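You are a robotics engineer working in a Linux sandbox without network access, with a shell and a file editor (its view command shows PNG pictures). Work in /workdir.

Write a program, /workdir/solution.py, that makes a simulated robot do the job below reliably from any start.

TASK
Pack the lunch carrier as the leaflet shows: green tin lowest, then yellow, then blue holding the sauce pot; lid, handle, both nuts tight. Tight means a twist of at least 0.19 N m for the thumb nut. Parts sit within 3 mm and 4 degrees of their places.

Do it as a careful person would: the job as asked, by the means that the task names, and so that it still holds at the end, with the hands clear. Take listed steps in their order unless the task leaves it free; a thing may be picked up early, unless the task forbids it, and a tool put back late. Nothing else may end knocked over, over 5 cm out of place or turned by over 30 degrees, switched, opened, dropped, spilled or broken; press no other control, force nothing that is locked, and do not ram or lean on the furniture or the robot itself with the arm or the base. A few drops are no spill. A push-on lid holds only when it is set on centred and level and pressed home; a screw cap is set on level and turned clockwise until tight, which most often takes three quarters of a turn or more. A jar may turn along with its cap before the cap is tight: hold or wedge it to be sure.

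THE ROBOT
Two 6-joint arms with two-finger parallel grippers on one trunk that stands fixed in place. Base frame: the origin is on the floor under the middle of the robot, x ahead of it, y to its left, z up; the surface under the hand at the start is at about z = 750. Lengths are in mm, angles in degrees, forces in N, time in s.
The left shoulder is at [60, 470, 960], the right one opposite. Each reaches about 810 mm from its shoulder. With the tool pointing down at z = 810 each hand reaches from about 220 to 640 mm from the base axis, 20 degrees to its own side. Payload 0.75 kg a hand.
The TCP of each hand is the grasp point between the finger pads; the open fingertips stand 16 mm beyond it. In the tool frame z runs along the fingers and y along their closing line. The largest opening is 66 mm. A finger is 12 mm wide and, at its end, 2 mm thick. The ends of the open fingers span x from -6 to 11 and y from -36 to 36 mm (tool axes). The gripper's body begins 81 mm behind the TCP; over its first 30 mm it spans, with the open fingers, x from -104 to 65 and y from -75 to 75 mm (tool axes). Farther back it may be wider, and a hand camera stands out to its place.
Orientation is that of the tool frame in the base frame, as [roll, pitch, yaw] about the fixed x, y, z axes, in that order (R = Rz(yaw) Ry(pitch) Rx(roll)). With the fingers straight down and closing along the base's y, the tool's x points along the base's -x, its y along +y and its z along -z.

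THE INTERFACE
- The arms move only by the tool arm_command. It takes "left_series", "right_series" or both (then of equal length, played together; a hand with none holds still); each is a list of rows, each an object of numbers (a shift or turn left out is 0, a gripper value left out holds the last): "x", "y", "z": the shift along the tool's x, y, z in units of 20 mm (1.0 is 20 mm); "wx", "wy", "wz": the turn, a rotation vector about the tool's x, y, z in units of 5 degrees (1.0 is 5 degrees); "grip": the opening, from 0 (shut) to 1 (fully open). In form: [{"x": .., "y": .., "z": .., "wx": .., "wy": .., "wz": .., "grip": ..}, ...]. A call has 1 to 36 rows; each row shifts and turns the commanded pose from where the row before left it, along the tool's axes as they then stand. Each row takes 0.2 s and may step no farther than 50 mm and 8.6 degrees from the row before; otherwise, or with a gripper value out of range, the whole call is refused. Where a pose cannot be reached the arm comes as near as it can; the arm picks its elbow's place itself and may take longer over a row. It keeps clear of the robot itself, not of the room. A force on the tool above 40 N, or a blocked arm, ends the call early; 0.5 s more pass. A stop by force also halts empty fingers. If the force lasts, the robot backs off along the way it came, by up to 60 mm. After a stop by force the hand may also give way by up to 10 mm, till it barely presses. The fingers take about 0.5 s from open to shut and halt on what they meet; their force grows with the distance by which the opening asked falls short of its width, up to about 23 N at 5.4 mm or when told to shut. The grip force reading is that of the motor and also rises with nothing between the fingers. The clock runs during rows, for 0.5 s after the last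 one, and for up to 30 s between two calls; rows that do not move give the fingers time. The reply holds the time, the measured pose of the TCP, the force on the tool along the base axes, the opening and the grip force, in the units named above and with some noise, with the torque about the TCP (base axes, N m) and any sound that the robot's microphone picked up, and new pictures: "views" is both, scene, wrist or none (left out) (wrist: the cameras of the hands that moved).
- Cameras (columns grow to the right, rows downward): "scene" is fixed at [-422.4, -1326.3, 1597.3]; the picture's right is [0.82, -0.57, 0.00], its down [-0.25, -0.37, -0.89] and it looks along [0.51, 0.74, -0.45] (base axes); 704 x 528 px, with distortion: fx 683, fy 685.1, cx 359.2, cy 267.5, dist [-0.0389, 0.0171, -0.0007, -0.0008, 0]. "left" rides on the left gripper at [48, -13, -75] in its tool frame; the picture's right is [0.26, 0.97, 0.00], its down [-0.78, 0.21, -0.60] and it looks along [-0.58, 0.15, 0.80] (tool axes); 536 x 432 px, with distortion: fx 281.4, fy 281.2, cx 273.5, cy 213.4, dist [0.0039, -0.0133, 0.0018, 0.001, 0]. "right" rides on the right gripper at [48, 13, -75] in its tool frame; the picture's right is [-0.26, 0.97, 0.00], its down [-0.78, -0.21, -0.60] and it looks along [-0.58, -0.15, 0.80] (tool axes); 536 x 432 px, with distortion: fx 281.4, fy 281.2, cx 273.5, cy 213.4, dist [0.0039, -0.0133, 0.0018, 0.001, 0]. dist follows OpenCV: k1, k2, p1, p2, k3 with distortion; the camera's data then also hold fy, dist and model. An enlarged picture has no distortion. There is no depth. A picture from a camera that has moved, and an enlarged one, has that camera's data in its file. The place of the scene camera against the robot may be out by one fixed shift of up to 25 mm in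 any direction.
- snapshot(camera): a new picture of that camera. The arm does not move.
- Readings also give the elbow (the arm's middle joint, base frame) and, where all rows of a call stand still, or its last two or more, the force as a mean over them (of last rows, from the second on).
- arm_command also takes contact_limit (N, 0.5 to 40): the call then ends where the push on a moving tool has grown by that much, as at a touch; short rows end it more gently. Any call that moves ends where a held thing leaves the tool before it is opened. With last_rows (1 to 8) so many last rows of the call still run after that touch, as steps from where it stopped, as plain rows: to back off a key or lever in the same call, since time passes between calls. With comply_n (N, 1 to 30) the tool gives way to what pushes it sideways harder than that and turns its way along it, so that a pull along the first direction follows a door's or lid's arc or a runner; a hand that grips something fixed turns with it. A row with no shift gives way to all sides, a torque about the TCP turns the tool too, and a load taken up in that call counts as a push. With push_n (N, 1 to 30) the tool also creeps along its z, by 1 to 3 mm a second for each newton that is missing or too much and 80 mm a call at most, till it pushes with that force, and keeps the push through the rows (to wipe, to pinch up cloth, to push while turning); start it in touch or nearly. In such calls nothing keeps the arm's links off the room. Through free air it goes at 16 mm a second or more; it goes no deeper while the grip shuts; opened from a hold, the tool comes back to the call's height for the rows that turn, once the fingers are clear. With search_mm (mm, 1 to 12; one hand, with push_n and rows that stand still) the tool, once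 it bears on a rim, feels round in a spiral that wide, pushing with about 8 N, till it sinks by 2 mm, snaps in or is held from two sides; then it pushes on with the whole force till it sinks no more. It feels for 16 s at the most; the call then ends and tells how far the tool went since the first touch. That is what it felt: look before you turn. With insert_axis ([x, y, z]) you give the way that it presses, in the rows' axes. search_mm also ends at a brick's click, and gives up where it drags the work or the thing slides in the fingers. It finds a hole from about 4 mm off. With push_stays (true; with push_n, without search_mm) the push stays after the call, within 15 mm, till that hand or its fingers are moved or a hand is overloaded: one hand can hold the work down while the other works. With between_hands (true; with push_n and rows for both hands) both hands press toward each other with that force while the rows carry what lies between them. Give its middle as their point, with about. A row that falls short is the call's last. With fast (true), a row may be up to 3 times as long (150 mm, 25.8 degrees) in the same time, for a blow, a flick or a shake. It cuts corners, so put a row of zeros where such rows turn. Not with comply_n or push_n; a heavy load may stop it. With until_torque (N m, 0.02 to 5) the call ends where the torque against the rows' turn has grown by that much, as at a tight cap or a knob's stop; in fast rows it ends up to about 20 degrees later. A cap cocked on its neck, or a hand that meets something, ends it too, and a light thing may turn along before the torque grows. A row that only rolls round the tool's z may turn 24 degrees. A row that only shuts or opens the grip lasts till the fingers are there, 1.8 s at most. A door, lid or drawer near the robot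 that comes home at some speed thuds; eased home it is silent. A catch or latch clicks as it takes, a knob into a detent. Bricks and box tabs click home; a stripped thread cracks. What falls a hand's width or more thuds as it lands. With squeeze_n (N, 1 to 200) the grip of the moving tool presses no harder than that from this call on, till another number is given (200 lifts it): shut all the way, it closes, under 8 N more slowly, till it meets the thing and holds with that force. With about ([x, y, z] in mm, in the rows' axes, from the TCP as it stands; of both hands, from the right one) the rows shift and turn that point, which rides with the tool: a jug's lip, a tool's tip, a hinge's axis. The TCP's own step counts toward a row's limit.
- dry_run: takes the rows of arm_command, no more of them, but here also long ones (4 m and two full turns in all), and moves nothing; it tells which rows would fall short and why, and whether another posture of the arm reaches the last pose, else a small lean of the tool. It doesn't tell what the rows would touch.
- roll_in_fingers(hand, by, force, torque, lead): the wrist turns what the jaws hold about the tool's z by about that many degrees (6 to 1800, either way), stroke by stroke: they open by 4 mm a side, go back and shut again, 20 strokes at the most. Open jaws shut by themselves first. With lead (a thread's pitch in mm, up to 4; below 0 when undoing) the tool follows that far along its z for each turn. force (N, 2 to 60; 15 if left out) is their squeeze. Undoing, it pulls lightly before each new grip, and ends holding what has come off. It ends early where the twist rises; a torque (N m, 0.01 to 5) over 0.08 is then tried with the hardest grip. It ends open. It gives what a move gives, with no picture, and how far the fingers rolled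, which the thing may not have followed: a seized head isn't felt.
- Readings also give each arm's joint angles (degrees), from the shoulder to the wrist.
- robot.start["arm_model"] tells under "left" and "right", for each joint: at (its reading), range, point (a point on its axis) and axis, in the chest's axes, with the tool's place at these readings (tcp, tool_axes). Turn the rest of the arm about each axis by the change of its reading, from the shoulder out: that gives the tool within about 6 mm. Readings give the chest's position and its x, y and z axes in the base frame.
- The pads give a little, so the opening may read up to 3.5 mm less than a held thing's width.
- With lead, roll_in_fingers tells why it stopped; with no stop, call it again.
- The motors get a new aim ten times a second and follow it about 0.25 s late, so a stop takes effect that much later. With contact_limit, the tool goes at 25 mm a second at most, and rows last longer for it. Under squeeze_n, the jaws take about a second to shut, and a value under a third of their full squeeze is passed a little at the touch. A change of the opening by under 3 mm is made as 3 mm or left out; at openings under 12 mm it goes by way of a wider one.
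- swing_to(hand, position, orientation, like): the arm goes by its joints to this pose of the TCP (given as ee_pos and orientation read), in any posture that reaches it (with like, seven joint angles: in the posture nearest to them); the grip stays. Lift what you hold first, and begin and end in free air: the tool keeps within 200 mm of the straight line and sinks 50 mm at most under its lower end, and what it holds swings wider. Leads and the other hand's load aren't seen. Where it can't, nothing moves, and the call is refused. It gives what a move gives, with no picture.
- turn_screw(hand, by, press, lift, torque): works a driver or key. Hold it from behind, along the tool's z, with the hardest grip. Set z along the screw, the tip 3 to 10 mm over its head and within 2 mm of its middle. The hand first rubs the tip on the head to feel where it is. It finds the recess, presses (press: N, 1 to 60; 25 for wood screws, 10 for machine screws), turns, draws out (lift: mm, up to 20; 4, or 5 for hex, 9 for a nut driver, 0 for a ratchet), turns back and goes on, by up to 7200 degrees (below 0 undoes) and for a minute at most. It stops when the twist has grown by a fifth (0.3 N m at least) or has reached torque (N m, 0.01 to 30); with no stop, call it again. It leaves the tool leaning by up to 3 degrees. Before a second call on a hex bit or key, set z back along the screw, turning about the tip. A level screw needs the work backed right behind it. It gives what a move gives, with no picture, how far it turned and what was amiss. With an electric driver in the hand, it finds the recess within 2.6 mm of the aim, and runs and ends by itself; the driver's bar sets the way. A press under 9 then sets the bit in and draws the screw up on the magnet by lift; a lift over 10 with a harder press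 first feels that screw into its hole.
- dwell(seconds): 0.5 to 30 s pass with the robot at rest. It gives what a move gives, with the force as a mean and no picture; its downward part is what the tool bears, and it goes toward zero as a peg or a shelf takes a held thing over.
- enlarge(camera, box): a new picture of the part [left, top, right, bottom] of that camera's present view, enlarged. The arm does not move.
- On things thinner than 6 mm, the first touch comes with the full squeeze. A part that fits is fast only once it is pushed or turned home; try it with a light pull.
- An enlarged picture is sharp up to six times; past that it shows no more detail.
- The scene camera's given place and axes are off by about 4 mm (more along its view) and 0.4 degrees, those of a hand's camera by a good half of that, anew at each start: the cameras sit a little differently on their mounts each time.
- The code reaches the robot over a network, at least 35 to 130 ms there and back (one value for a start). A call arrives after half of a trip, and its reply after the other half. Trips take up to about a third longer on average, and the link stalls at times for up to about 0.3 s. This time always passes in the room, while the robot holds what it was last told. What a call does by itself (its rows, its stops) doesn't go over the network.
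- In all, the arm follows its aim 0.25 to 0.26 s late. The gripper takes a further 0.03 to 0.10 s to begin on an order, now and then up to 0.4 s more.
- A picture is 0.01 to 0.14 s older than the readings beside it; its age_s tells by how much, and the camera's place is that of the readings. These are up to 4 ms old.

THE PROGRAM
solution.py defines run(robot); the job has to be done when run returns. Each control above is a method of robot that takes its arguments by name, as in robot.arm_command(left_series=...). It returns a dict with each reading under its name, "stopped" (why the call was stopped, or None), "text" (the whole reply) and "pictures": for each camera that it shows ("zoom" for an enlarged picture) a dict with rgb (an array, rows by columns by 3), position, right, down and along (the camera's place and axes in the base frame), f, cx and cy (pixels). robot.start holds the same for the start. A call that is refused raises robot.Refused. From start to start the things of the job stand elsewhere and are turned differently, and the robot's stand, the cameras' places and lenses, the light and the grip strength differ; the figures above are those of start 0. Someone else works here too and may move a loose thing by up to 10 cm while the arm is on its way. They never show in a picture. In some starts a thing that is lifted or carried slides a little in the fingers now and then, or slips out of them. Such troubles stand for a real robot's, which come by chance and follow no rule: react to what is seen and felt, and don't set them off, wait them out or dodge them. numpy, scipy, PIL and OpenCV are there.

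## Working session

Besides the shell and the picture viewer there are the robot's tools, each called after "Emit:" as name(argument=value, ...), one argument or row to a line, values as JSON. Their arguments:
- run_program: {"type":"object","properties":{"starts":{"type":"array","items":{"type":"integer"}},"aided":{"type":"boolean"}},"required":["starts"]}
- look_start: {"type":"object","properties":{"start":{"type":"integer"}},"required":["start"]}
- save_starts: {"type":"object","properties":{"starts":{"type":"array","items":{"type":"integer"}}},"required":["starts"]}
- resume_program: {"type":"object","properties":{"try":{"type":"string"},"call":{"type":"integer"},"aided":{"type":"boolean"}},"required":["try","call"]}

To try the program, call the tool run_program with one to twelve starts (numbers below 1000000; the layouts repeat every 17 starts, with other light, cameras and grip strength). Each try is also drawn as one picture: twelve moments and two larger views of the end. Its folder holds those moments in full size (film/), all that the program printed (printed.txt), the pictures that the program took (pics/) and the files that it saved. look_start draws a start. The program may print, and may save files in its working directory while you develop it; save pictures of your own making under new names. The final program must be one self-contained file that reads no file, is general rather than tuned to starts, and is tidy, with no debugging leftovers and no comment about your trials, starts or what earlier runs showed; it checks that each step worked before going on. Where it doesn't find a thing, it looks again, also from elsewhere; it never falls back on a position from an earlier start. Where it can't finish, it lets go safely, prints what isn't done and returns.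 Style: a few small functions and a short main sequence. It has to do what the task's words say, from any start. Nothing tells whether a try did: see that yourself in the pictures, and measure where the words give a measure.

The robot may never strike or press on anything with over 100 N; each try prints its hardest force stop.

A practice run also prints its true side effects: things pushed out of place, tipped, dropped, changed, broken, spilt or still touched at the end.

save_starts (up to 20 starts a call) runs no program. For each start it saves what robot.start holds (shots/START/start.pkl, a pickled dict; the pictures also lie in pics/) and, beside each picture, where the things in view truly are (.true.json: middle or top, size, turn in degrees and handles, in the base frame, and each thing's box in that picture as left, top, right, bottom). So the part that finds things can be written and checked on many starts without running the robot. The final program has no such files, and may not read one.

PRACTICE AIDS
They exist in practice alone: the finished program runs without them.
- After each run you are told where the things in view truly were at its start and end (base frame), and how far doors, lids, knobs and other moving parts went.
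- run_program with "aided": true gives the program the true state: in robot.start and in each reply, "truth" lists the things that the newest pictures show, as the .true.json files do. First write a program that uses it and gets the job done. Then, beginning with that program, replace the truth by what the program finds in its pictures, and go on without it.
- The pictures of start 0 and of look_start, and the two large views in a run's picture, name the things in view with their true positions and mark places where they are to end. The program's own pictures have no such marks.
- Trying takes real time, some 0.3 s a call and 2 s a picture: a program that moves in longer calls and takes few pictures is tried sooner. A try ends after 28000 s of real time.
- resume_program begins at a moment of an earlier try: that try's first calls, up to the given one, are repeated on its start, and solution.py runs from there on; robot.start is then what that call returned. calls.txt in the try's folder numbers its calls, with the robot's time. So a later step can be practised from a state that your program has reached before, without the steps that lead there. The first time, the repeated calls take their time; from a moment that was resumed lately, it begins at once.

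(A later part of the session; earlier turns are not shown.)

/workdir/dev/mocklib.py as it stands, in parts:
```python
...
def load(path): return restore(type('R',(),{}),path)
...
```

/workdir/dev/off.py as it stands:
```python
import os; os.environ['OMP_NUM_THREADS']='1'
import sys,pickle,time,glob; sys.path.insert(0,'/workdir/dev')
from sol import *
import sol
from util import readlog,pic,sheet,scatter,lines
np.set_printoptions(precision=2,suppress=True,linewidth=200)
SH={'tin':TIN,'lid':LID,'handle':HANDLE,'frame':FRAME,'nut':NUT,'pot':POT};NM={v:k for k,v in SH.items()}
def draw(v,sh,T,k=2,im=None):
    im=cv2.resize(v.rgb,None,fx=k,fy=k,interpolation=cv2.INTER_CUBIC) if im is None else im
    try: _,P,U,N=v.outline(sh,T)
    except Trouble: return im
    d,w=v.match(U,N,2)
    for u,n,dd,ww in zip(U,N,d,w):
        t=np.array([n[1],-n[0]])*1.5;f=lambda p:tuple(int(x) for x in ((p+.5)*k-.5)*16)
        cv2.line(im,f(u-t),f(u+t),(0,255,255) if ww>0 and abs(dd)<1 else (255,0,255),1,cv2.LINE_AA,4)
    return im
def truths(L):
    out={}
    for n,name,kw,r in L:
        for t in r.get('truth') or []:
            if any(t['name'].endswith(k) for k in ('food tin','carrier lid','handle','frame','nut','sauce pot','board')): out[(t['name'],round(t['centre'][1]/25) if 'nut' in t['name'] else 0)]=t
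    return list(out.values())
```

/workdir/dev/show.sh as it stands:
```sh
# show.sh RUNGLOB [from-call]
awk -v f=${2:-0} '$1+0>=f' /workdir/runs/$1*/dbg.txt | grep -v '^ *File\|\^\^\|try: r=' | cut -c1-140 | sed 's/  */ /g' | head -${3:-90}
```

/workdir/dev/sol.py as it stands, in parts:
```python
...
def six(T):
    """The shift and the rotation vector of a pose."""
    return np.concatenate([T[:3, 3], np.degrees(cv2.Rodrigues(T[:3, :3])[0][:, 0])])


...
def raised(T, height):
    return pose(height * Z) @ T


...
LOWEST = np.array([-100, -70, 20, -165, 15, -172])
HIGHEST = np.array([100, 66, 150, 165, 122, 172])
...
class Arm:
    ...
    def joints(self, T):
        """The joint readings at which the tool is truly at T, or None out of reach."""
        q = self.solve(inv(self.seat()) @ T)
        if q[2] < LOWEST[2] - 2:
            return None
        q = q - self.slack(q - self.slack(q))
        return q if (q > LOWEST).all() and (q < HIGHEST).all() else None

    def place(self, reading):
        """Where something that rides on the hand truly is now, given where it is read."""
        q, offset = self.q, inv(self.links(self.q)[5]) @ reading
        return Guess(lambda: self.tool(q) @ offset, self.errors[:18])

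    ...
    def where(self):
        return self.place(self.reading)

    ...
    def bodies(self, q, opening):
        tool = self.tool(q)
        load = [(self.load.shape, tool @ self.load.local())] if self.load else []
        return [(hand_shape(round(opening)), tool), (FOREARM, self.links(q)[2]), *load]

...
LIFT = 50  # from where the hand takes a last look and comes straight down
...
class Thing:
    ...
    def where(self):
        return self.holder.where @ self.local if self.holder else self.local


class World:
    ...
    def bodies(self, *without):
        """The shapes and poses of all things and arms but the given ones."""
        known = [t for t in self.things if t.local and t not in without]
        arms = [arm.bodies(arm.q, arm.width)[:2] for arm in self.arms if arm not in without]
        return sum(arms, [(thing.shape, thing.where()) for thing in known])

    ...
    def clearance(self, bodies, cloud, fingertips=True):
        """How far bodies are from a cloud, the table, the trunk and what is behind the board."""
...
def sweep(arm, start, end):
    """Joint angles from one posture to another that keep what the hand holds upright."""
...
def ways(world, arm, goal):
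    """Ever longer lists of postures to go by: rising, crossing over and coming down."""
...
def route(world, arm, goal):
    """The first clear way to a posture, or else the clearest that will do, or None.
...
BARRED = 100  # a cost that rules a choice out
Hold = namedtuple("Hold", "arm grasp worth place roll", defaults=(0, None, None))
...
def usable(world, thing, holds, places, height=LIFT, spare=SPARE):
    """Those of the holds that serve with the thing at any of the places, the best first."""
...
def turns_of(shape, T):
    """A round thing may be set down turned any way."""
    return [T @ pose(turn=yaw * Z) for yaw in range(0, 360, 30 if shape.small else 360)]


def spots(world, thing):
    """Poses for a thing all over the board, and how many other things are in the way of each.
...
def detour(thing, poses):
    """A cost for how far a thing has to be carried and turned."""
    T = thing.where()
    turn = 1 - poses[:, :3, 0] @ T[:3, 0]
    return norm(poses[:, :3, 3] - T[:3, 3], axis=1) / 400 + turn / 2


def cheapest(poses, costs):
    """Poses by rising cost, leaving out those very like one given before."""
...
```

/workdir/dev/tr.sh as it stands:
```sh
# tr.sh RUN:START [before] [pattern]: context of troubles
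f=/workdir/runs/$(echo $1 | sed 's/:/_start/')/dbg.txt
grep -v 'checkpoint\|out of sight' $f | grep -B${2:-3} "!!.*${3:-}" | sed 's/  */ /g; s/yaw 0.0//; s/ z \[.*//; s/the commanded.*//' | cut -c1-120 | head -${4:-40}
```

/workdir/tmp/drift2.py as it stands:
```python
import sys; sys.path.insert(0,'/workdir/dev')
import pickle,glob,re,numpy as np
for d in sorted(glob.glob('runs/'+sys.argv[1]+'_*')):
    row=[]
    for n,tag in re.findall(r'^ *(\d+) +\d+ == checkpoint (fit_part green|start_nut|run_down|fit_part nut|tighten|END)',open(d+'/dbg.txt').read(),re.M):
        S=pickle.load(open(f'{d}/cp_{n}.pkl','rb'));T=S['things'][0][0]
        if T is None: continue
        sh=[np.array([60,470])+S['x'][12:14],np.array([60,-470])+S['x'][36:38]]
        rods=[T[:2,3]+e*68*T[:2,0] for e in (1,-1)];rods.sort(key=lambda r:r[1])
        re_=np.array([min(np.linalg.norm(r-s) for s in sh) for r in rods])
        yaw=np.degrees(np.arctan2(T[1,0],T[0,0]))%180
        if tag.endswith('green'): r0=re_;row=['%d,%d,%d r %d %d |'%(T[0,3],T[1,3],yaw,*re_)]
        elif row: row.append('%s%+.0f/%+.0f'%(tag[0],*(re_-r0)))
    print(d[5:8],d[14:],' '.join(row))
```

Emit:
run_program(
  starts=[139,140,141,142,143,144,146,148,150,151,153,159],
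  aided=true,
)

```text
start 139: the program ran to its end; ended at 1588 s after 774 calls; force stops 0; side effects: none; picture: runs/046_start139/film.png
truly, at the start (base frame, mm): carrier frame middle [371.0, 60.0, 839.0], turned 96.0 degrees; green food tin middle [385.0, 235.0, 779.0], turned -90.0 degrees; yellow food tin middle [300.0, -135.0, 779.0], turned -90.0 degrees; blue food tin middle [288.0, 473.0, 779.0], turned -115.0 degrees; red sauce pot middle [267.0, 243.0, 769.0], turned 136.0 degrees; carrier lid middle [296.0, -319.0, 768.0], turned 97.0 degrees; carrier handle middle [270.0, 55.0, 781.0], turned -90.0 degrees; thumb nut middle [400.0, -99.0, 765.0], turned -132.0 degrees; thumb nut middle [415.0, -145.0, 765.0], turned -90.0 degrees; long bamboo board middle [345.0, 50.0, 754.0], turned -90.0 degrees; rice crumb middle [500.0, -148.0, 753.0], turned 50.0 degrees; rice crumb middle [507.0, -82.0, 753.0], turned 120.0 degrees; rice crumb middle [512.0, -126.0, 753.0], turned -90.0 degrees; rice crumb middle [540.0, -102.0, 753.0], turned -20.0 degrees; lunch leaflet middle [563.0, 65.0, 874.0], turned -90.0 degrees; rice crumb middle [572.0, -114.0, 753.0], turned -170.0 degrees
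truly, at the end (base frame, mm): carrier frame middle [379.0, 11.0, 839.0], turned 88.0 degrees; green food tin middle [379.0, 10.0, 787.0], turned -92.0 degrees; yellow food tin middle [379.0, 11.0, 824.0], turned -92.0 degrees; blue food tin middle [378.0, 10.0, 862.0], turned 89.0 degrees; red sauce pot middle [379.0, 9.0, 865.0], turned 107.0 degrees; carrier lid middle [378.0, 11.0, 889.0], turned 88.0 degrees; carrier handle middle [379.0, 11.0, 922.0], turned -92.0 degrees; thumb nut middle [381.0, 79.0, 914.0], turned 4.0 degrees; thumb nut middle [377.0, -57.0, 914.0], turned 109.0 degrees; pitcher lid middle [753.0, -430.0, 985.0], turned -170.0 degrees; amber pitcher middle [729.0, -434.0, 860.0], turned -170.0 degrees; dish rag middle [619.0, 364.0, 753.0], its own corners [[520.0, 470.0, 754.0], [602.0, 222.0, 754.0], [712.0, 259.0, 755.0], [634.0, 504.0, 753.0]], 99% lying open

start 140: the program ran to its end; ended at 1888 s after 923 calls; force stops 0; side effects: none; picture: runs/046_start140/film.png
truly, at the start (base frame, mm): carrier frame middle [573.0, -92.0, 839.0], turned -90.0 degrees; green food tin middle [577.0, 93.0, 779.0], turned -90.0 degrees; yellow food tin middle [492.0, -253.0, 779.0], turned -178.0 degrees; blue food tin middle [501.0, 286.0, 779.0], turned -59.0 degrees; red sauce pot middle [462.0, 78.0, 769.0], turned -90.0 degrees; carrier lid middle [654.0, -418.0, 767.0], turned -89.0 degrees; carrier handle middle [440.0, -36.0, 781.0], turned -95.0 degrees; thumb nut middle [464.0, -356.0, 765.0], turned 83.0 degrees; thumb nut middle [641.0, -288.0, 765.0], turned 4.0 degrees; long bamboo board middle [538.0, -92.0, 754.0], turned -90.0 degrees
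truly, at the end (base frame, mm): carrier frame middle [467.0, -161.0, 839.0], turned -70.0 degrees; green food tin middle [468.0, -161.0, 787.0], turned -70.0 degrees; yellow food tin middle [468.0, -161.0, 824.0], turned -70.0 degrees; blue food tin middle [467.0, -160.0, 862.0], turned -71.0 degrees; red sauce pot middle [468.0, -160.0, 865.0], turned -44.0 degrees; carrier lid middle [467.0, -160.0, 889.0], turned -71.0 degrees; carrier handle middle [467.0, -160.0, 922.0], turned -71.0 degrees; thumb nut middle [490.0, -225.0, 914.0], turned 149.0 degrees; thumb nut middle [444.0, -96.0, 914.0], turned 38.0 degrees

start 141: the program ran to its end; ended at 1770 s after 852 calls; force stops 0; side effects: none; picture: runs/046_start141/film.png
truly, at the start (base frame, mm): carrier frame middle [422.0, 70.0, 839.0], turned -90.0 degrees; green food tin middle [426.0, 255.0, 779.0], turned -90.0 degrees; yellow food tin middle [309.0, -196.0, 779.0], turned 93.0 degrees; blue food tin middle [361.0, 490.0, 779.0], turned -166.0 degrees; red sauce pot middle [325.0, 210.0, 769.0], turned -100.0 degrees; carrier lid middle [471.0, -248.0, 768.0], turned 124.0 degrees; carrier handle middle [312.0, 75.0, 781.0], turned -90.0 degrees; thumb nut middle [409.0, -75.0, 765.0], turned -35.0 degrees; thumb nut middle [356.0, -39.0, 765.0], turned -61.0 degrees; long bamboo board middle [387.0, 70.0, 754.0], turned -90.0 degrees; rice crumb middle [550.0, -98.0, 753.0], turned 50.0 degrees; rice crumb middle [562.0, -76.0, 753.0], turned -90.0 degrees; lunch leaflet middle [613.0, 115.0, 874.0], turned -90.0 degrees; rice crumb middle [590.0, -52.0, 753.0], turned -20.0 degrees
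truly, at the end (base frame, mm): carrier frame middle [318.0, 50.0, 839.0], turned -100.0 degrees; green food tin middle [318.0, 50.0, 787.0], turned -100.0 degrees; yellow food tin middle [318.0, 51.0, 824.0], turned 81.0 degrees; blue food tin middle [318.0, 50.0, 862.0], turned 81.0 degrees; red sauce pot middle [318.0, 50.0, 865.0], turned -140.0 degrees; carrier lid middle [318.0, 51.0, 889.0], turned 81.0 degrees; carrier handle middle [317.0, 50.0, 922.0], turned -100.0 degrees; thumb nut middle [306.0, -17.0, 914.0], turned 117.0 degrees; thumb nut middle [330.0, 117.0, 914.0], turned 82.0 degrees; pitcher lid middle [803.0, -380.0, 985.0], turned -170.0 degrees; dish rag middle [669.0, 414.0, 753.0], its own corners [[570.0, 520.0, 754.0], [652.0, 272.0, 754.0], [762.0, 309.0, 755.0], [684.0, 554.0, 753.0]], 99% lying open; amber pitcher middle [779.0, -384.0, 860.0], turned -170.0 degrees

start 142: the program ran to its end; ended at 2044 s after 975 calls; force stops 0; side effects: none; picture: runs/046_start142/film.png
truly, at the start (base frame, mm): carrier frame middle [579.0, -110.0, 839.0], turned -90.0 degrees; green food tin middle [523.0, 96.0, 779.0], turned -88.0 degrees; yellow food tin middle [500.0, -295.0, 779.0], turned -90.0 degrees; blue food tin middle [566.0, 287.0, 779.0], turned 73.0 degrees; red sauce pot middle [428.0, 57.0, 767.0], turned -173.0 degrees; carrier lid middle [505.0, -485.0, 768.0], turned 166.0 degrees; carrier handle middle [447.0, -106.0, 781.0], turned -94.0 degrees; thumb nut middle [635.0, -220.0, 765.0], turned -71.0 degrees; thumb nut middle [583.0, -282.0, 765.0], turned -97.0 degrees; long bamboo board middle [544.0, -110.0, 754.0], turned -90.0 degrees
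truly, at the end (base frame, mm): carrier frame middle [480.0, -209.0, 839.0], turned -72.0 degrees; green food tin middle [480.0, -210.0, 787.0], turned -72.0 degrees; yellow food tin middle [480.0, -210.0, 824.0], turned -72.0 degrees; blue food tin middle [479.0, -210.0, 862.0], turned 109.0 degrees; red sauce pot middle [480.0, -210.0, 865.0], turned 117.0 degrees; carrier lid middle [478.0, -209.0, 889.0], turned -72.0 degrees; carrier handle middle [479.0, -209.0, 922.0], turned -71.0 degrees; thumb nut middle [458.0, -145.0, 914.0], turned -165.0 degrees; thumb nut middle [501.0, -274.0, 914.0], turned 143.0 degrees
no place for the frame within reach
no place for the frame within reach
lost the frame

start 143: the program ran to its end; ended at 1730 s after 867 calls; force stops 0; side effects: none; picture: runs/046_start143/film.png
truly, at the start (base frame, mm): carrier frame middle [480.0, -3.0, 839.0], turned -90.0 degrees; green food tin middle [483.0, 183.0, 779.0], turned -90.0 degrees; yellow food tin middle [400.0, -163.0, 779.0], turned -174.0 degrees; blue food tin middle [361.0, 383.0, 779.0], turned 117.0 degrees; red sauce pot middle [327.0, 215.0, 767.0], turned 178.0 degrees; carrier lid middle [492.0, -332.0, 768.0], turned -90.0 degrees; carrier handle middle [345.0, 50.0, 781.0], turned 78.0 degrees; thumb nut middle [553.0, -191.0, 765.0], turned 48.0 degrees; thumb nut middle [382.0, -306.0, 765.0], turned 143.0 degrees; long bamboo board middle [445.0, -3.0, 754.0], turned -90.0 degrees; lunch leaflet middle [663.0, 15.0, 874.0], turned -90.0 degrees
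truly, at the end (base frame, mm): carrier frame middle [434.0, -4.0, 839.0], turned -96.0 degrees; green food tin middle [435.0, -4.0, 787.0], turned -96.0 degrees; yellow food tin middle [435.0, -4.0, 824.0], turned 84.0 degrees; blue food tin middle [434.0, -5.0, 862.0], turned -96.0 degrees; red sauce pot middle [435.0, -5.0, 865.0], turned 136.0 degrees; carrier lid middle [434.0, -4.0, 889.0], turned -96.0 degrees; carrier handle middle [433.0, -4.0, 922.0], turned 84.0 degrees; thumb nut middle [441.0, 64.0, 914.0], turned -138.0 degrees; thumb nut middle [428.0, -71.0, 914.0], turned -95.0 degrees; rice crumb middle [600.0, -198.0, 753.0], turned 50.0 degrees

start 144: the program ran to its end; ended at 518 s after 259 calls; force stops 0; side effects: lc tin green is still touched; picture: runs/046_start144/film.png
truly, at the start (base frame, mm): carrier frame middle [530.0, 0.0, 839.0], turned -90.0 degrees; green food tin middle [535.0, 185.0, 779.0], turned -90.0 degrees; yellow food tin middle [437.0, -173.0, 779.0], turned -155.0 degrees; blue food tin middle [531.0, 354.0, 779.0], turned 158.0 degrees; red sauce pot middle [400.0, 222.0, 769.0], turned 35.0 degrees; carrier lid middle [503.0, -376.0, 768.0], turned -8.0 degrees; carrier handle middle [420.0, 5.0, 781.0], turned -90.0 degrees; thumb nut middle [565.0, -135.0, 765.0], turned -90.0 degrees; thumb nut middle [592.0, -217.0, 765.0], turned 162.0 degrees; long bamboo board middle [495.0, 0.0, 754.0], turned -90.0 degrees; rice crumb middle [650.0, -198.0, 753.0], turned 50.0 degrees; rice crumb middle [662.0, -176.0, 753.0], turned -90.0 degrees; rice crumb middle [657.0, -132.0, 753.0], turned 120.0 degrees; rice crumb middle [690.0, -152.0, 753.0], turned -20.0 degrees; rice crumb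 middle [722.0, -164.0, 753.0], turned -170.0 degrees; lunch leaflet middle [713.0, 15.0, 874.0], turned -90.0 degrees
truly, at the end (base frame, mm): carrier frame middle [432.0, -114.0, 839.0], turned -76.0 degrees; green food tin middle [427.0, 388.0, 1084.0], turned 138.0 degrees; yellow food tin middle [432.0, 80.0, 779.0], turned -106.0 degrees; blue food tin middle [531.0, 354.0, 779.0], turned 158.0 degrees; red sauce pot middle [400.0, 222.0, 769.0], turned 35.0 degrees; carrier lid middle [503.0, -376.0, 768.0], turned -8.0 degrees; carrier handle middle [502.0, -241.0, 781.0], turned -120.0 degrees; thumb nut middle [565.0, -135.0, 765.0], turned -90.0 degrees; thumb nut middle [592.0, -217.0, 765.0], turned 162.0 degrees
out of the left arm's reach
no clear way for the left arm
no clear way for the left arm
no clear way for the left arm
no clear way for the left arm
no clear way for the left arm
no clear way for the left arm
Not done: put on the green tin; put on the yellow tin; put on the blue tin; put on the sauce pot; put on the lid; put on the handle; screw on the first nut; screw on and tighten the second nut; tighten the first nut

start 146: the program ran to its end; ended at 1713 s after 853 calls; force stops 0; side effects: none; picture: runs/046_start146/film.png
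truly, at the start (base frame, mm): carrier frame middle [471.0, 80.0, 839.0], turned -91.0 degrees; green food tin middle [479.0, 265.0, 779.0], turned -91.0 degrees; yellow food tin middle [389.0, -104.0, 779.0], turned -91.0 degrees; blue food tin middle [468.0, 446.0, 779.0], turned -150.0 degrees; red sauce pot middle [367.0, 220.0, 769.0], turned 24.0 degrees; carrier lid middle [453.0, -299.0, 768.0], turned -3.0 degrees; carrier handle middle [362.0, 87.0, 781.0], turned -91.0 degrees; thumb nut middle [492.0, -206.0, 765.0], turned -17.0 degrees; thumb nut middle [323.0, 131.0, 762.0], turned -115.0 degrees; long bamboo board middle [436.0, 81.0, 754.0], turned -91.0 degrees; lunch leaflet middle [659.0, 69.0, 874.0], turned -89.0 degrees; rice crumb middle [600.0, -148.0, 753.0], turned 50.0 degrees; rice crumb middle [607.0, -82.0, 753.0], turned 120.0 degrees
truly, at the end (base frame, mm): carrier frame middle [388.0, -1.0, 839.0], turned -99.0 degrees; green food tin middle [389.0, -2.0, 787.0], turned -99.0 degrees; yellow food tin middle [388.0, 0.0, 824.0], turned -99.0 degrees; blue food tin middle [388.0, -2.0, 862.0], turned 81.0 degrees; red sauce pot middle [388.0, -2.0, 865.0], turned -15.0 degrees; carrier lid middle [388.0, -1.0, 889.0], turned 81.0 degrees; carrier handle middle [388.0, -1.0, 922.0], turned -99.0 degrees; thumb nut middle [377.0, -68.0, 914.0], turned 134.0 degrees; thumb nut middle [399.0, 66.0, 914.0], turned 94.0 degrees
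the left arm stopped: stopped in row 5 (left hand): the held thing left the tool; the commanded pose is now the measured one
lost the frame
the right arm stopped: stopped in row 6 (right hand): the held thing left the tool; the commanded pose is now the measured one

start 148: the program ran to its end; ended at 1636 s after 797 calls; force stops 0; side effects: none; picture: runs/046_start148/film.png
truly, at the start (base frame, mm): carrier frame middle [530.0, 100.0, 839.0], turned -90.0 degrees; green food tin middle [523.0, 278.0, 779.0], turned 5.0 degrees; yellow food tin middle [450.0, -85.0, 779.0], turned -90.0 degrees; blue food tin middle [461.0, 514.0, 779.0], turned -8.0 degrees; red sauce pot middle [437.0, 404.0, 769.0], turned 118.0 degrees; carrier lid middle [593.0, -222.0, 768.0], turned 72.0 degrees; carrier handle middle [388.0, 90.0, 781.0], turned -90.0 degrees; thumb nut middle [565.0, -35.0, 765.0], turned -90.0 degrees; thumb nut middle [439.0, 137.0, 765.0], turned -34.0 degrees; long bamboo board middle [495.0, 100.0, 754.0], turned -90.0 degrees; lunch leaflet middle [713.0, 115.0, 874.0], turned -90.0 degrees
truly, at the end (base frame, mm): carrier frame middle [441.0, 111.0, 839.0], turned -94.0 degrees; green food tin middle [442.0, 110.0, 786.0], turned -94.0 degrees; yellow food tin middle [442.0, 112.0, 824.0], turned -94.0 degrees; blue food tin middle [442.0, 112.0, 862.0], turned -94.0 degrees; red sauce pot middle [443.0, 111.0, 865.0], turned 88.0 degrees; carrier lid middle [442.0, 112.0, 889.0], turned 86.0 degrees; carrier handle middle [442.0, 112.0, 922.0], turned -94.0 degrees; thumb nut middle [436.0, 43.0, 920.0], turned -120.0 degrees; thumb nut middle [500.0, 372.0, 765.0], turned -1.0 degrees
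out of the left arm's reach
out of the left arm's reach
out of the left arm's reach
out of the left arm's reach
out of the left arm's reach
out of the left arm's reach
out of the left arm's reach
Not done: screw on the first nut; screw on and tighten the second nut; tighten the first nut

start 150: the program ran to its end; ended at 1247 s after 605 calls; force stops 0; side effects: none; picture: runs/046_start150/film.png
truly, at the start (base frame, mm): carrier frame middle [524.0, 18.0, 839.0], turned -91.0 degrees; green food tin middle [531.0, 202.0, 779.0], turned -91.0 degrees; yellow food tin middle [442.0, -167.0, 779.0], turned -91.0 degrees; blue food tin middle [439.0, 393.0, 779.0], turned -78.0 degrees; red sauce pot middle [396.0, 162.0, 769.0], turned -17.0 degrees; carrier lid middle [561.0, -366.0, 768.0], turned 150.0 degrees; carrier handle middle [414.0, 24.0, 781.0], turned -91.0 degrees; thumb nut middle [604.0, -135.0, 760.0], turned 156.0 degrees; thumb nut middle [425.0, -297.0, 765.0], turned -42.0 degrees; long bamboo board middle [489.0, 18.0, 754.0], turned -91.0 degrees; lunch leaflet middle [713.0, 65.0, 874.0], turned -90.0 degrees
truly, at the end (base frame, mm): carrier frame middle [416.0, 1.0, 839.0], turned -97.0 degrees; green food tin middle [417.0, 0.0, 786.0], turned -97.0 degrees; yellow food tin middle [417.0, 1.0, 824.0], turned -97.0 degrees; blue food tin middle [417.0, 0.0, 862.0], turned 83.0 degrees; red sauce pot middle [418.0, -1.0, 865.0], turned -60.0 degrees; carrier lid middle [417.0, 0.0, 889.0], turned -97.0 degrees; carrier handle middle [541.0, -142.0, 781.0], turned -106.0 degrees; thumb nut middle [425.0, -297.0, 765.0], turned -42.0 degrees
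lost the frame
lost the frame
lost the frame
lost the frame
lost the frame
lost the frame
lost the frame
Not done: put on the lid; put on the handle; screw on the first nut; screw on and tighten the second nut; tighten the first nut

start 151: the program ran to its end; ended at 1652 s after 824 calls; force stops 0; side effects: none; picture: runs/046_start151/film.png
truly, at the start (base frame, mm): carrier frame middle [480.0, -100.0, 839.0], turned -90.0 degrees; green food tin middle [485.0, 85.0, 779.0], turned -90.0 degrees; yellow food tin middle [400.0, -285.0, 779.0], turned -90.0 degrees; blue food tin middle [410.0, 311.0, 779.0], turned 155.0 degrees; red sauce pot middle [343.0, 46.0, 769.0], turned 8.0 degrees; carrier lid middle [452.0, -474.0, 768.0], turned 147.0 degrees; carrier handle middle [370.0, -95.0, 781.0], turned -90.0 degrees; thumb nut middle [327.0, -53.0, 760.0], turned 16.0 degrees; thumb nut middle [514.0, -208.0, 765.0], turned -64.0 degrees; long bamboo board middle [445.0, -100.0, 754.0], turned -90.0 degrees; lunch leaflet middle [663.0, -85.0, 874.0], turned -90.0 degrees
truly, at the end (base frame, mm): carrier frame middle [423.0, -10.0, 839.0], turned -83.0 degrees; green food tin middle [423.0, -11.0, 787.0], turned -82.0 degrees; yellow food tin middle [422.0, -10.0, 825.0], turned -82.0 degrees; blue food tin middle [422.0, -11.0, 862.0], turned 97.0 degrees; red sauce pot middle [422.0, -11.0, 865.0], turned -14.0 degrees; carrier lid middle [422.0, -10.0, 889.0], turned 97.0 degrees; carrier handle middle [422.0, -11.0, 922.0], turned -83.0 degrees; thumb nut middle [414.0, 57.0, 914.0], turned 112.0 degrees; thumb nut middle [431.0, -78.0, 914.0], turned 83.0 degrees; rice crumb middle [612.0, -276.0, 753.0], turned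 -90.0 degrees; rice crumb middle [607.0, -232.0, 753.0], turned 120.0 degrees; rice crumb middle [640.0, -252.0, 753.0], turned -20.0 degrees
lost the frame

start 153: the program ran to its end; ended at 1813 s after 925 calls; force stops 0; side effects: none; picture: runs/046_start153/film.png
truly, at the start (base frame, mm): carrier frame middle [516.0, -39.0, 839.0], turned -90.0 degrees; green food tin middle [522.0, 146.0, 779.0], turned -90.0 degrees; yellow food tin middle [436.0, -224.0, 779.0], turned -90.0 degrees; blue food tin middle [496.0, 359.0, 779.0], turned 138.0 degrees; red sauce pot middle [416.0, 168.0, 769.0], turned 19.0 degrees; carrier lid middle [525.0, -369.0, 768.0], turned -90.0 degrees; carrier handle middle [406.0, -33.0, 781.0], turned -90.0 degrees; thumb nut middle [438.0, -371.0, 765.0], turned -126.0 degrees; thumb nut middle [598.0, -217.0, 760.0], turned -46.0 degrees; long bamboo board middle [481.0, -39.0, 754.0], turned -90.0 degrees; lunch leaflet middle [705.0, -29.0, 874.0], turned -88.0 degrees
truly, at the end (base frame, mm): carrier frame middle [413.0, -10.0, 839.0], turned -87.0 degrees; green food tin middle [414.0, -11.0, 787.0], turned -87.0 degrees; yellow food tin middle [413.0, -10.0, 824.0], turned 93.0 degrees; blue food tin middle [413.0, -11.0, 862.0], turned 93.0 degrees; red sauce pot middle [413.0, -12.0, 865.0], turned -6.0 degrees; carrier lid middle [413.0, -10.0, 889.0], turned -87.0 degrees; carrier handle middle [413.0, -10.0, 922.0], turned -87.0 degrees; thumb nut middle [416.0, -78.0, 914.0], turned 21.0 degrees; thumb nut middle [410.0, 57.0, 914.0], turned -63.0 degrees
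the right arm stopped: stopped in row 5 (right hand): the held thing left the tool; the commanded pose is now the measured one
lost the frame
the lid has moved
lost the handle
the nut has moved

start 159: the program ran to its end; ended at 1956 s after 914 calls; force stops 0; side effects: none; picture: runs/046_start159/film.png
truly, at the start (base frame, mm): carrier frame middle [579.0, -110.0, 839.0], turned -90.0 degrees; green food tin middle [523.0, 96.0, 779.0], turned -88.0 degrees; yellow food tin middle [500.0, -295.0, 779.0], turned -90.0 degrees; blue food tin middle [566.0, 287.0, 779.0], turned 73.0 degrees; red sauce pot middle [428.0, 57.0, 767.0], turned -173.0 degrees; carrier lid middle [505.0, -485.0, 768.0], turned 166.0 degrees; carrier handle middle [447.0, -106.0, 781.0], turned -94.0 degrees; thumb nut middle [635.0, -220.0, 765.0], turned -71.0 degrees; thumb nut middle [583.0, -282.0, 765.0], turned -97.0 degrees; long bamboo board middle [544.0, -110.0, 754.0], turned -90.0 degrees; lunch leaflet middle [763.0, -85.0, 874.0], turned -90.0 degrees
truly, at the end (base frame, mm): carrier frame middle [482.0, -191.0, 839.0], turned -74.0 degrees; green food tin middle [482.0, -192.0, 787.0], turned -75.0 degrees; yellow food tin middle [482.0, -192.0, 825.0], turned -75.0 degrees; blue food tin middle [481.0, -192.0, 862.0], turned 106.0 degrees; red sauce pot middle [481.0, -192.0, 865.0], turned 112.0 degrees; carrier lid middle [481.0, -192.0, 889.0], turned -74.0 degrees; carrier handle middle [481.0, -192.0, 922.0], turned -74.0 degrees; thumb nut middle [463.0, -126.0, 914.0], turned -88.0 degrees; thumb nut middle [501.0, -257.0, 914.0], turned 148.0 degrees
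```

```bash
cd /workdir; sh dev/show.sh 046_start144 236 16; grep -E "^(25[0-9]) " runs/046_start144/mov.txt | cut -c1-120; echo; sh dev/tr.sh 046:148 8 "out of the left" 22; echo; sh dev/tr.sh 046:150 22 "lost the frame" 45; awk '{print $2}' tmp/m2b.txt | sort | uniq -c; grep -v " ok .*  |" tmp/m2b.txt | cut -c1-500
```

```text
 243 485 trimmed in 8 [ 0.2 -0.1 -0. 0.9 1.6] w 3.2
 243 485 off_seat green tin [ 3.5 145.5 6.6]
 244 488 off_seat green tin [ 1.1 120.7 4.4]
 246 489 saw green tin r 0.88/251 n 1 [ 427.2 -117.6 885.1] err [-5.5 -2.1 0.4] yaw -1.0 tilt 4.6/5 z [878.0, 935.0]
 246 489 off_seat green tin [ 1.2 120.8 4.6]
 246 489 !! line_up out of the left arm's reach
 246 489 == checkpoint RECOVER out of the left arm's reach cpu 46 unknowns 426
 250 499 !! travel no clear way for the left arm
 250 499 == checkpoint RECOVER no clear way for the left arm cpu 46 unknowns 426
 251 500 !! travel no clear way for the left arm
 251 500 == checkpoint RECOVER no clear way for the left arm cpu 46 unknowns 426
 252 502 !! travel no clear way for the left arm
 252 502 == checkpoint RECOVER no clear way for the left arm cpu 47 unknowns 426
 253 503 !! travel no clear way for the left arm
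 253 503 == checkpoint RECOVER no clear way for the left arm cpu 47 unknowns 426
 254 504 !! travel no clear way for the left arm
258 l 29 goal [  5 -12 100   0  75   0] miss [ 0.43 -0.37 -1.78 -0.6   1.05 -0.2 ] bias [-0.22 -0.9  -0.54  0.11 -0.19  

 610 1173 let go 24.6
 616 1190 saw lid r 0.70/87 n 1 [440.1 112.2 878.7] err [-1.9 1.1 -0.3] yaw 4.8 tilt 0.2/0
 617 1190 REFUSED [ 0. 0.8 4.2 0.8 -1.3 -4.3] frame r 0.59/122 n 1 flat [439.6 112. 758. ] err [-1.4 1. 0. ] yaw 4.0 til
 619 1199 saw lid r 0.77/76 n 1 [439.4 111.9 878.7] err [-2.6 0.9 -0.3] yaw 0.7 tilt 0.1/0
 620 1199 saw frame r 0.58/189 n 1 flat [439. 111.8 758. ] err [-2. 0.8 -0. ] yaw -0.0 tilt 0.0/0
 622 1207 saw lid r 0.61/89 n 2 [439.6 111.7 878.7] err [-2.4 0.7 -0.3] yaw 0.6 tilt 0.1/0
 623 1207 saw frame r 0.65/95 n 2 flat [439.1 111.8 758. ] err [-1.9 0.8 -0. ]  tilt 0.0/0
 629 1223 trimmed in 1 [0.6 0.4 0.9] w 41.5
 632 1228 !! run_down out of the left arm's reach
 636 1236 saw lid r 0.69/101 n 1 [440.1 111.7 878.7] err [-0.9 0.6 -0.3] yaw 1.2 tilt 0.2/0
 637 1236 saw frame r 0.59/140 n 1 flat [439.4 111.7 758. ] err [-1.6 0.7 -0. ] yaw 0.3 tilt 0.0/0
 639 1243 saw lid r 0.80/83 n 2 [439.9 112.5 878.7] err [-1.1 1.4 -0.3] yaw 1.0 tilt 0.2/0
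 640 1243 saw frame r 0.58/126 n 2 flat [439.6 112.4 758. ] err [-1.5 1.4 -0. ] yaw 0.2 tilt 0.0/0
 646 1260 trimmed in 0 [-0.4 0.6 -0.4] w 41.8
 649 1265 !! run_down out of the left arm's reach
 655 1280 saw lid l 0.80/108 n 1 [439.5 113. 878.7] err [-1.5 1.9 -0.3] yaw -0.1 tilt 0.2/0
 657 1284 saw nut l 0.73/102 n 2 flat [496.6 375. 758. ] err [-3.4 3. 0. ]  tilt 0.0/0
 662 1295 saw lid r 0.71/96 n 1 [440.2 112.4 878.7] err [-0.8 1.3 -0.3] yaw 0.6 tilt 0.2/0
 663 1295 saw frame r 0.60/129 n 1 flat [439.5 111.9 758. ] err [-1.5 0.9 0. ] yaw -0.2 tilt 0.0/0
 665 1301 saw lid r 0.76/74 n 2 [439.9 112.2 878.7] err [-1.1 1.2 -0.3] yaw 0.6 tilt 0.2/0
 666 1301 saw frame r 0.54/145 n 2 flat [439.4 112. 758. ] err [-1.6 1.1 0. ] yaw -0.2 tilt 0.0/0
 672 1319 trimmed in 0 [-1.3 -0.5 -0.1] w 41.8

 432 853 saw lid l 0.81/178 n 1 [411.7 -5.9 937.4] err [-4.3 -8. 0.4] yaw -0.5 tilt 0.3/0
 434 861 saw blue tin l 0.81/203 n 2 [414. -9.1 841. ] err [-2.9 -9.1 0.3] yaw -1.0 tilt 0.1/0
 435 861 saw frame l 0.68/149 n 2 flat [412.8 -7.6 758. ] err [-3.2 -8.6 -0. ] yaw -1.1 tilt 0.0/0
 436 861 saw lid l 0.73/198 n 2 [412.9 -6.4 939.8] err [-3.1 -8.4 -0.2] yaw -0.9 tilt 0.3/0
 440 867 trimmed in 3 [ 0.2 -0.1 0.8 -0.3 -0.2] w 21.8
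 441 867 saw lid l 0.73/199 n 2 [413.4 -7.2 921. ] err [-3.6 -8.4 1. ] yaw -1.3 tilt 1.1/1
 445 872 trimmed in 4 [ 0.2 0. 0.2 -0. -1.7] w 21.8
 446 872 saw lid l 0.77/199 n 2 [413.1 -7.1 919.2] err [-3.9 -8.2 0.2] yaw -1.0 tilt 0.8/1
 446 872 trimmed in 0 [ 0.3 0.1 0.1 0.1 -1.8] w 21.8
 446 872 off_seat lid [ 0.7 40.6 0.8]
 447 874 off_seat lid [ 0.3 29.8 0.6]
 449 876 saw lid l 0.75/200 n 2 [412.2 -8.6 901.4] err [-3.6 -8.6 -0.6] yaw -0.9 tilt 1.3/1
 449 876 off_seat lid [ 1.3 22.8 1.3]
 452 884 let go 21.8
 455 891 saw blue tin l 0.69/36 n 1 [414.9 -20.6 841.1] err [ -2.1 -20.7 0.4] yaw -1.0 tilt 0.1/0
 456 891 REFUSED [11.7 2.6 -0.7 0.2 0. 0.1] frame l 0.62/120 n 1 flat [413.6 -19.3 758. ] err [ -2.4 -20.3 0. ] yaw -1.1
 457 891 saw lid l 0.50/181 n 1 [414.4 -9. 874.6] err [-3.2 -9.2 -4.4] yaw -1.2 tilt 3.6/0
 459 899 REFUSED [-12. -1.3 1.5 2.8 -1.3 -1. ] blue tin l 0.56/97 n 1 [414.9 -20.6 841.1] err [ -2.1 -20.7 0.4] yaw -1.0
 462 912 no fit TIN [415. -21. 841.] 0.43/121
 464 917 REFUSED [-14.4 -4.1 4.8 -0.4 -1.7 -3.6] blue tin l 0.55/74 n 1 [414.9 -20.6 841.1] err [ -2.1 -20.7 0.4] yaw -1
 466 924 REFUSED [-12.2 -2. 1.5 2.4 -1.3 -1.5] blue tin l 0.56/101 n 1 [414.9 -20.6 841.1] err [ -2.1 -20.7 0.4] yaw -1.
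 469 934 no fit TIN [415. -21. 841.] 0.45/122
 469 934 !! measure lost the frame
 476 947 no fit TIN [415. -5. 845.] 0.51/153
 481 957 no fit TIN [414. -5. 849.] 0.42/78
 486 968 no fit TIN [414. -6. 844.] 0.57/152
 491 979 no fit TIN [417. -8. 847.] 0.41/126
 491 979 !! recover lost the frame
 496 990 no fit TIN [414. -3. 845.] 0.48/159
 501 1002 no fit TIN [415. -4. 848.] 0.48/81
 506 1014 no fit TIN [412. -4. 843.] 0.55/152
 511 1025 no fit TIN [413. -6. 846.] 0.47/73
 511 1025 !! recover lost the frame
 516 1037 no fit TIN [414. -8. 845.] 0.54/157
 521 1049 no fit TIN [414. -8. 845.] 0.45/75
 526 1059 no fit TIN [413. -7. 843.] 0.50/153
 531 1070 no fit TIN [409. -9. 851.] 0.54/80
 531 1070 !! recover lost the frame
 536 1082 no fit TIN [409. -1. 839.] 0.50/153
 541 1094 no fit TIN [413. -8. 844.] 0.46/76
 546 1107 no fit TIN [414. -8. 844.] 0.53/155
 551 1118 no fit TIN [414. -5. 849.] 0.41/80
 551 1118 !! recover lost the frame
 556 1132 no fit TIN [411. -3. 841.] 0.53/152
 561 1145 no fit TIN [411. -9. 845.] 0.39/71
      4 FAILED
     81 ok
210 FAILED put on the green tin 10 handle:r0>(600,-350,-120) yellow:r0>(488,-334,-75) frame:r30>(496,-174,-75) !no_clear_way_f !no_place_for_t !no_place_for_t !no_place_for_t !no_place_for_t !no_place_for_t !no_place_for_t | 27s
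254 FAILED put on the green tin 16 handle:l0>(469,210,-166) frame:r15>(425,3,-91) GREEN:l15 !no_clear_way_f GREEN:l30 !the_green_tin_ GREEN:l15 !the_green_tin_ GREEN:l15 !the_green_tin_ GREEN:l15 !the_green_tin_ GREEN:l30 !the_green_tin_ GREEN:l30 !the_green_tin_ | 10s
269 FAILED screw on and tighten the second nut 20 handle:r15>(550,-127,-105) yellow:r0>(421,-172,-91) handle:r15>(509,-158,-76) frame:l15>(424,3,-105) GREEN:l0 YELLOW:r15 BLUE:l0 SAUCE:l15 LID:r0 HANDLE:r15 NUT:r0 hold:l44 nut:r30>(452,-221,119) !no_way_to_brin !no_way_to_brin !no_way_to_brin !no_way_to_brin !no_way_to_brin !no_way_to_brin !no_way_to_brin | 151s
280 FAILED screw on and tighten the second nut 29 handle:l15>(431,304,-75) nut:r0>(407,-32,-150) nut:r15>(423,-80,-30) green:l0>(543,192,-90) frame:l30>(431,128,-104) GREEN:l15 yellow:r30>(495,16,180) YELLOW:l15 BLUE:l0 SAUCE:l15 LID:r44 HANDLE:l0 nut:l15>(407,256,150) NUT:l0 hold:r60 nut:l44>(543,208,-90) !no_clear_way_f nut:l30>(543,208,-60) !the_nut_has_mo nut:l15>(407,256,90) !the_nut_has_mo nut:l30>(407,288,90) !the_nut_has_mo nut:l0>(407,272,180) !out_of_the_lef nut:l15>(447,272,90) !no_cl
```

```bash
cd /workdir; python tmp/drift2.py 046; sh dev/show.sh 046_start148 590 16; cat > tmp/x144.py <<'E'
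import sys; sys.path.insert(0,'/workdir/dev')
from mocklib import *
w=load(f'runs/046_start144/cp_250.pkl');arm=w.arms[0];thing=arm.load
print(arm.goal,six(thing.where()),six(thing.local()))
poses, crowd = spots(w, thing)
hold = Hold(arm, inv(thing.local()), roll=arm.q[5]);k=0
cloud=w.cloud(arm,thing)
for T in islice(cheapest(poses, BARRED * crowd + detour(thing, poses)), 300):
    for move in usable(w, thing, [hold], turns_of(thing.shape, T)):
        q=arm.joints(raised(move.place@move.grasp,LIFT));k+=1
        if k<8: print(six(T).round(),q.round(),bool(route(w,arm,q)))
        if k==1:
            for stops in ways(w,arm,q):
                path = [q for a, b in zip(stops, stops[1:]) for q in [*sweep(arm, a, b), b] if a is not b]
                print('  ',abs(np.diff([arm.goal, *path], axis=0)).max().round(),abs(np.clip(path, LOWEST, HIGHEST) - path).max(0).round(),np.round([w.clearance(arm.bodies(q,3),cloud) for q in path]).astype(int)[::2])
E
python tmp/x144.py; python dev/tight2.py '046:*' | cut -c1-220
```

```text
046 139 371,12,89 r 522 495 | f-0/+2 s-0/+2 r-1/+2 f-1/+5 f-2/+6 s-2/+5 t-2/+5 t+2/+8 E-1/+7
046 140 464,-157,111 r 497 534 | f+7/+5 s+7/+5 r+6/+5 f+7/+4 f+6/+5 s+6/+5 t+6/+7 t+0/+1 E-4/-0
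046 141 315,50,82 r 513 437 | f-1/+2 s-1/+2 r+0/+1 f-2/+4 f-2/+4 s-2/+4 t-2/+5 t+2/+5 E-0/+6
046 142 460,-217,110 r 477 504 | f+4/+7 s+4/+7 r+5/+7 f+6/+6 f+6/+5 s+6/+5 t+6/+6 t+4/+10 E+6/+10
046 143 417,-5,86 r 532 542 | f+1/+1 s+1/+1 r+1/+0 f+2/+3 f+1/+5 s+1/+5 t+3/+4 t+8/+8 E+7/+8
046 144 426,-117,103 r 480 549 | E+0/+0
046 146 390,8,84 r 516 514 | f-0/+3 s-0/+3 r+0/+3 f-2/+6 f-2/+7 s-2/+7 t-2/+6 t-0/+6 E-2/+7
046 148 435,116,79 r 555 482 | f+9/+1 s+9/+1 r+9/+0 f+12/-0 r+12/-0 f+10/-0 r+10/-0 f+9/-1 r+9/-1 f+10/-1 r+10/-1 f+9/-1 r+9/-1 f+10/-0 r+10/-0 E+9/-0
046 150 410,-6,82 r 531 541 | E-9/+12
046 151 407,-1,98 r 536 535 | f+1/+1 s+1/+1 r+0/+1 f+3/+5 f+2/+6 s+2/+6 t+2/+5 t+6/+8 E+5/+8
046 153 414,-5,95 r 537 531 | f-0/+0 f-0/+0 s-0/+0 r-1/+1 f-3/+4 s-3/+4 t-3/+5 t-2/+8 E-1/+9
046 159 467,-199,106 r 486 525 | f+2/+4 s+2/+4 r+3/+3 f+3/+5 f+2/+3 s+2/+3 t+2/+4 t+2/+4 E+4/+4
 590 1139 saw frame r 0.60/158 n 2 flat [439.6 113.4 758. ] err [-0.4 0.4 0. ] yaw 0.4 tilt 0.0/0 z [758.0, 920.0]
 591 1139 saw nut r 0.61/110 n 2 [433. 47. 942.5] err [-1. 2. -0.5] yaw 0.0 tilt 0.3/0 z [943.0, 957.0]
 593 1148 saw lid r 0.71/90 n 3 [439.9 113.8 878.6] err [-1.1 0.7 -0.4] yaw 0.1 tilt 0.2/0 z [879.0, 899.0]
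 594 1148 saw frame r 0.64/145 n 3 flat [439.3 113.6 758. ] err [-0.7 0.5 -0. ] yaw 0.4 tilt 0.0/0 z [758.0, 920.0]
 595 1148 saw nut r 0.59/71 n 3 [432.9 46.6 944.6] err [-1.2 1.8 -0.4] yaw 0.0 tilt 1.2/0 z [945.0, 959.0]
 600 1156 trimmed in 4 [ 0.2 -0.4 0.2 -0.4 -2.3] w 24.7
 601 1156 saw nut r 0.70/41 n 3 [433.1 44.8 923.7] err [-1. 1.9 -0.3] yaw 0.0 tilt 1.4/1 z [923.0, 938.0]
 605 1162 trimmed in 4 [-0.1 -0.2 -0.1 -0.2 1.7] w 24.7
 606 1162 saw nut r 0.62/48 n 3 [432.9 45.2 927.7] err [-1.2 1.4 -0.4] yaw 0.0 tilt 2.2/1 z [927.0, 942.0]
 606 1162 trimmed in 0 [-0.1 -0.4 -0.1 -0.4 1.7] w 24.7
 606 1162 off_seat nut [ 0.8 20.7 2.2]
 609 1173 roll l q6 155 [433.7 40. 925.2] w 24.6 F [-0.8, 0.8, 0.2] Mz 0.02
 610 1173 saw nut l 0.89/56 n 4 [434.6 44.5 912.6] err [-0.5 1.5 -0.4] yaw 0.0 tilt 0.9/0 z [912.0, 927.0]
 610 1173 off_seat nut [2.4 5.6 0.9]
 610 1173 let go 24.6
 612 1178 == checkpoint run_down nut cpu 116 unknowns 984
[  64.64   52.22   28.59  -12.29   60.87 -166.82] [ 428.35 -118.36  952.97   -5.15    2.4   102.46] [-21.1  -50.68  39.3  -34.91 140.18 -12.07]
[554. -21. 758.   0.   0.  89.] [ 46.  53.  52.  13.  41. 150.] False
   10.0 [0. 0. 0. 0. 3. 0.] [26 22 17 11 25 40 40 40 40 40 32 24 30 30 23 15 27 31 28 16  6 -3 -5 -5 13 15 11]
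   10.0 [0. 0. 0. 0. 3. 0.] [26 22 17 11 25 40 40 40 40 40 32 24 30 30 23 15 27 31 28 16  6 -3 -5 -5 13 15 11]
   10.0 [0. 0. 0. 0. 5. 0.] [27 24 20 17 25 40 40 40 40 40 36 34 40 40 40 30 26 35 37 20 10 -2 -2 -7 12 27 40 37 11]
   10.0 [0. 0. 0. 0. 7. 0.] [28 25 22 19 25 40 40 40 40 40 37 40 40 40 40 37 26 37 38 20 11 -3 -3  6 16 37 40 40 11]
   10.0 [0. 0. 0. 0. 9. 0.] [28 27 25 23 26 40 40 40 40 40 40 40 40 40 40 40 37 40 38 21 12 -2 -3 11 22 40 40 40 27 11]
   11.0 [ 0.  0.  0.  0. 13.  0.] [29 29 29 28 28 40 40 40 40 40 40 40 40 40 40 40 40 40 40 34 26 26 25 24 31 40 40 40 40 24 11]
   12.0 [ 0.  0.  0.  0. 22.  0.] [40 40 40 40 40 40 40 40 40 40 40 40 40 40 40 40 40 40 40 40 40 40 40 40 40 40 40 40 40 40 40 40 24 11]
   14.0 [ 0.  0.  0.  0. 27.  0.] [40 40 40 40 40 40 40 40 40 40 40 40 40 40 40 40 40 40 40 40 40 40 40 40 40 40 40 40 40 40 40 40 40 11]
   15.0 [ 0.  0.  0.  0. 31.  0.] [40 40 40 40 40 40 40 40 40 40 40 40 40 40 40 40 40 40 40 40 40 40 40 40 40 40 40 40 40 40 40 40 40 36 11]
[538.  11. 758.   0.   0.  89.] [ 45.  45.  68.  17.  34. 145.] False
[554.  27. 758.   0.   0.  89.] [ 42.  46.  67.  19.  35. 141.] False
[554.  11. 758.   0.   0.  74.] [ 40.  49.  61.  29.  45. 120.] False
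[555.  59. 758.   0.   0.  89.] [ 39.  41.  75.  24.  33. 135.] False
[546. -21. 758.   0.   0.  59.] [ 39.  56.  46.  32.  59. 109.] False
[555.  91. 758.   0.   0. 104.] [ 41.  39.  80.   7.  26. 162.] False

== 046_start139
  490 right grip 23: 32>313:0.06 24>312:0.04 24>306:0.03 24>308:0.05 24>311:0.03 
  615 left grip 23: 24>303:0.08 24>309:0.05 24>310:0.09 24>309:0.05 24>309:0.05 24>309:0.03 208>206:-0.12* 30>17:0.11 29>14:0.27 29>7:0.10 29>20:0.34 25>0:-0.18* 
  724 right grip 23: 31>304:0.14 85>72:-0.07* 30>1:0.25 29>0:0.24 28>0:0.27 29>0:0.25 23>-1:-0.15* 
== 046_start140
  631 right grip 31: 24>310:0.02 24>305:0.05 24>306:0.07 24>310:0.08 24>310:0.02 24>301:0.04 24>307:0.05 24>311:0.04 24>310:0.05 24>307:0.05 24>309:0.06 229>229:-0.07* 29>13:0.19 29>26:0.19 28>22:0.26 30>9:0.25 3>6:-0.17
== 046_start141
  535 right grip 21: 24>307:0.04 24>304:0.01 24>309:0.06 24>311:0.03 24>303:0.06 
  668 left grip 20: 24>310:0.07 24>304:0.05 24>301:0.03 24>308:0.07 24>310:0.06 24>309:0.03 249>237:-0.14* 30>20:0.21 28>20:0.19 29>8:0.24 29>0:0.27 29>2:0.20 21>19:-0.03* 29>8:0.26 28>2:0.25 30>6:0.13 30>5:0.07 11>1:-0.
  803 right grip 21: 24>294:0.23 27>18:-0.15* 29>0:0.37 28>0:0.33 28>1:0.31 29>0:0.30 29>-1:-0.13* 
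== 046_start142
  693 right grip 33: 24>305:0.05 24>307:0.05 24>310:0.07 24>311:0.07 24>306:0.04 24>308:0.06 24>312:0.07 24>306:0.06 24>304:0.07 24>309:0.03 24>312:0.06 258>249:-0.10* 30>20:0.11 29>21:0.24 29>27:0.38 29>21:0.30 17>0:-0.
== 046_start143
  568 right grip 34: 24>301:0.03 24>307:0.05 24>311:0.05 24>310:0.07 24>302:0.07 
  700 left grip 33: 24>305:0.05 24>310:0.11 24>312:0.06 24>305:0.02 24>308:0.04 24>310:0.09 275>274:-0.12* 30>21:0.21 29>28:0.26 29>13:0.08 29>14:0.25 27>2:-0.06* 
  814 right grip 33: 24>294:0.18 223>213:-0.21* 30>6:0.25 28>0:0.25 29>0:0.25 29>0:0.28 19>-1:-0.13* 
== 046_start144
== 046_start146
  574 right grip 28: 24>300:0.04 24>307:0.02 24>308:0.04 24>310:0.08 24>304:0.05 
  703 left grip 29: 24>311:0.03 24>308:0.03 24>308:0.04 24>310:0.03 24>311:0.04 24>306:0.03 198>183:-0.18* 30>12:0.23 29>27:0.31 29>25:0.28 29>5:0.30 4>0:-0.13* 
  806 right grip 28: 24>295:0.17 37>23:-0.16* 31>1:0.10 30>0:0.06 30>0:0.04 29>0:0.07 5>-2:-0.18* 
== 046_start148
== 046_start150
== 046_start151
  541 right grip 30: 24>309:0.03 24>306:0.08 24>308:0.02 24>314:0.05 24>305:0.08 
  661 left grip 30: 24>309:0.05 24>310:0.09 24>309:0.06 24>308:0.03 24>310:0.03 24>310:0.06 239>229:-0.02* 29>27:0.28 29>25:0.33 29>4:0.26 30>9:0.09 7>2:-0.24* 
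  771 right grip 30: 24>292:0.22 24>14:-0.15* 30>1:0.37 28>0:0.35 28>0:0.37 28>0:0.41 2>-6:-0.17* 
== 046_start153
  665 right grip 25: 24>302:0.02 24>304:0.02 24>307:0.04 24>311:0.05 24>307:0.03 
  769 left grip 25: 24>300:0.02 24>307:0.04 24>310:0.03 24>311:0.07 24>304:0.05 24>308:0.04 217>198:-0.20* 30>17:0.27 29>21:0.22 29>9:0.27 29>3:0.24 5>7:-0.21* 
  877 right grip 25: 24>295:0.16 30>18:-0.11* 30>1:0.29 29>0:0.25 29>0:0.22 29>0:0.23 3>-6:-0.13* 
== 046_start159
  640 right grip 33: 24>305:0.04 24>308:0.04 24>310:0.07 24>309:0.02 24>307:0.05 24>303:0.08 24>308:0.07 24>311:0.04 24>308:0.05 24>306:0.07 24>309:0.10 24>309:0.31 6>2:-0.21* 30>19:0.33 29>6:0.15 29>1:0.10 30>0:0.14 4>-
```

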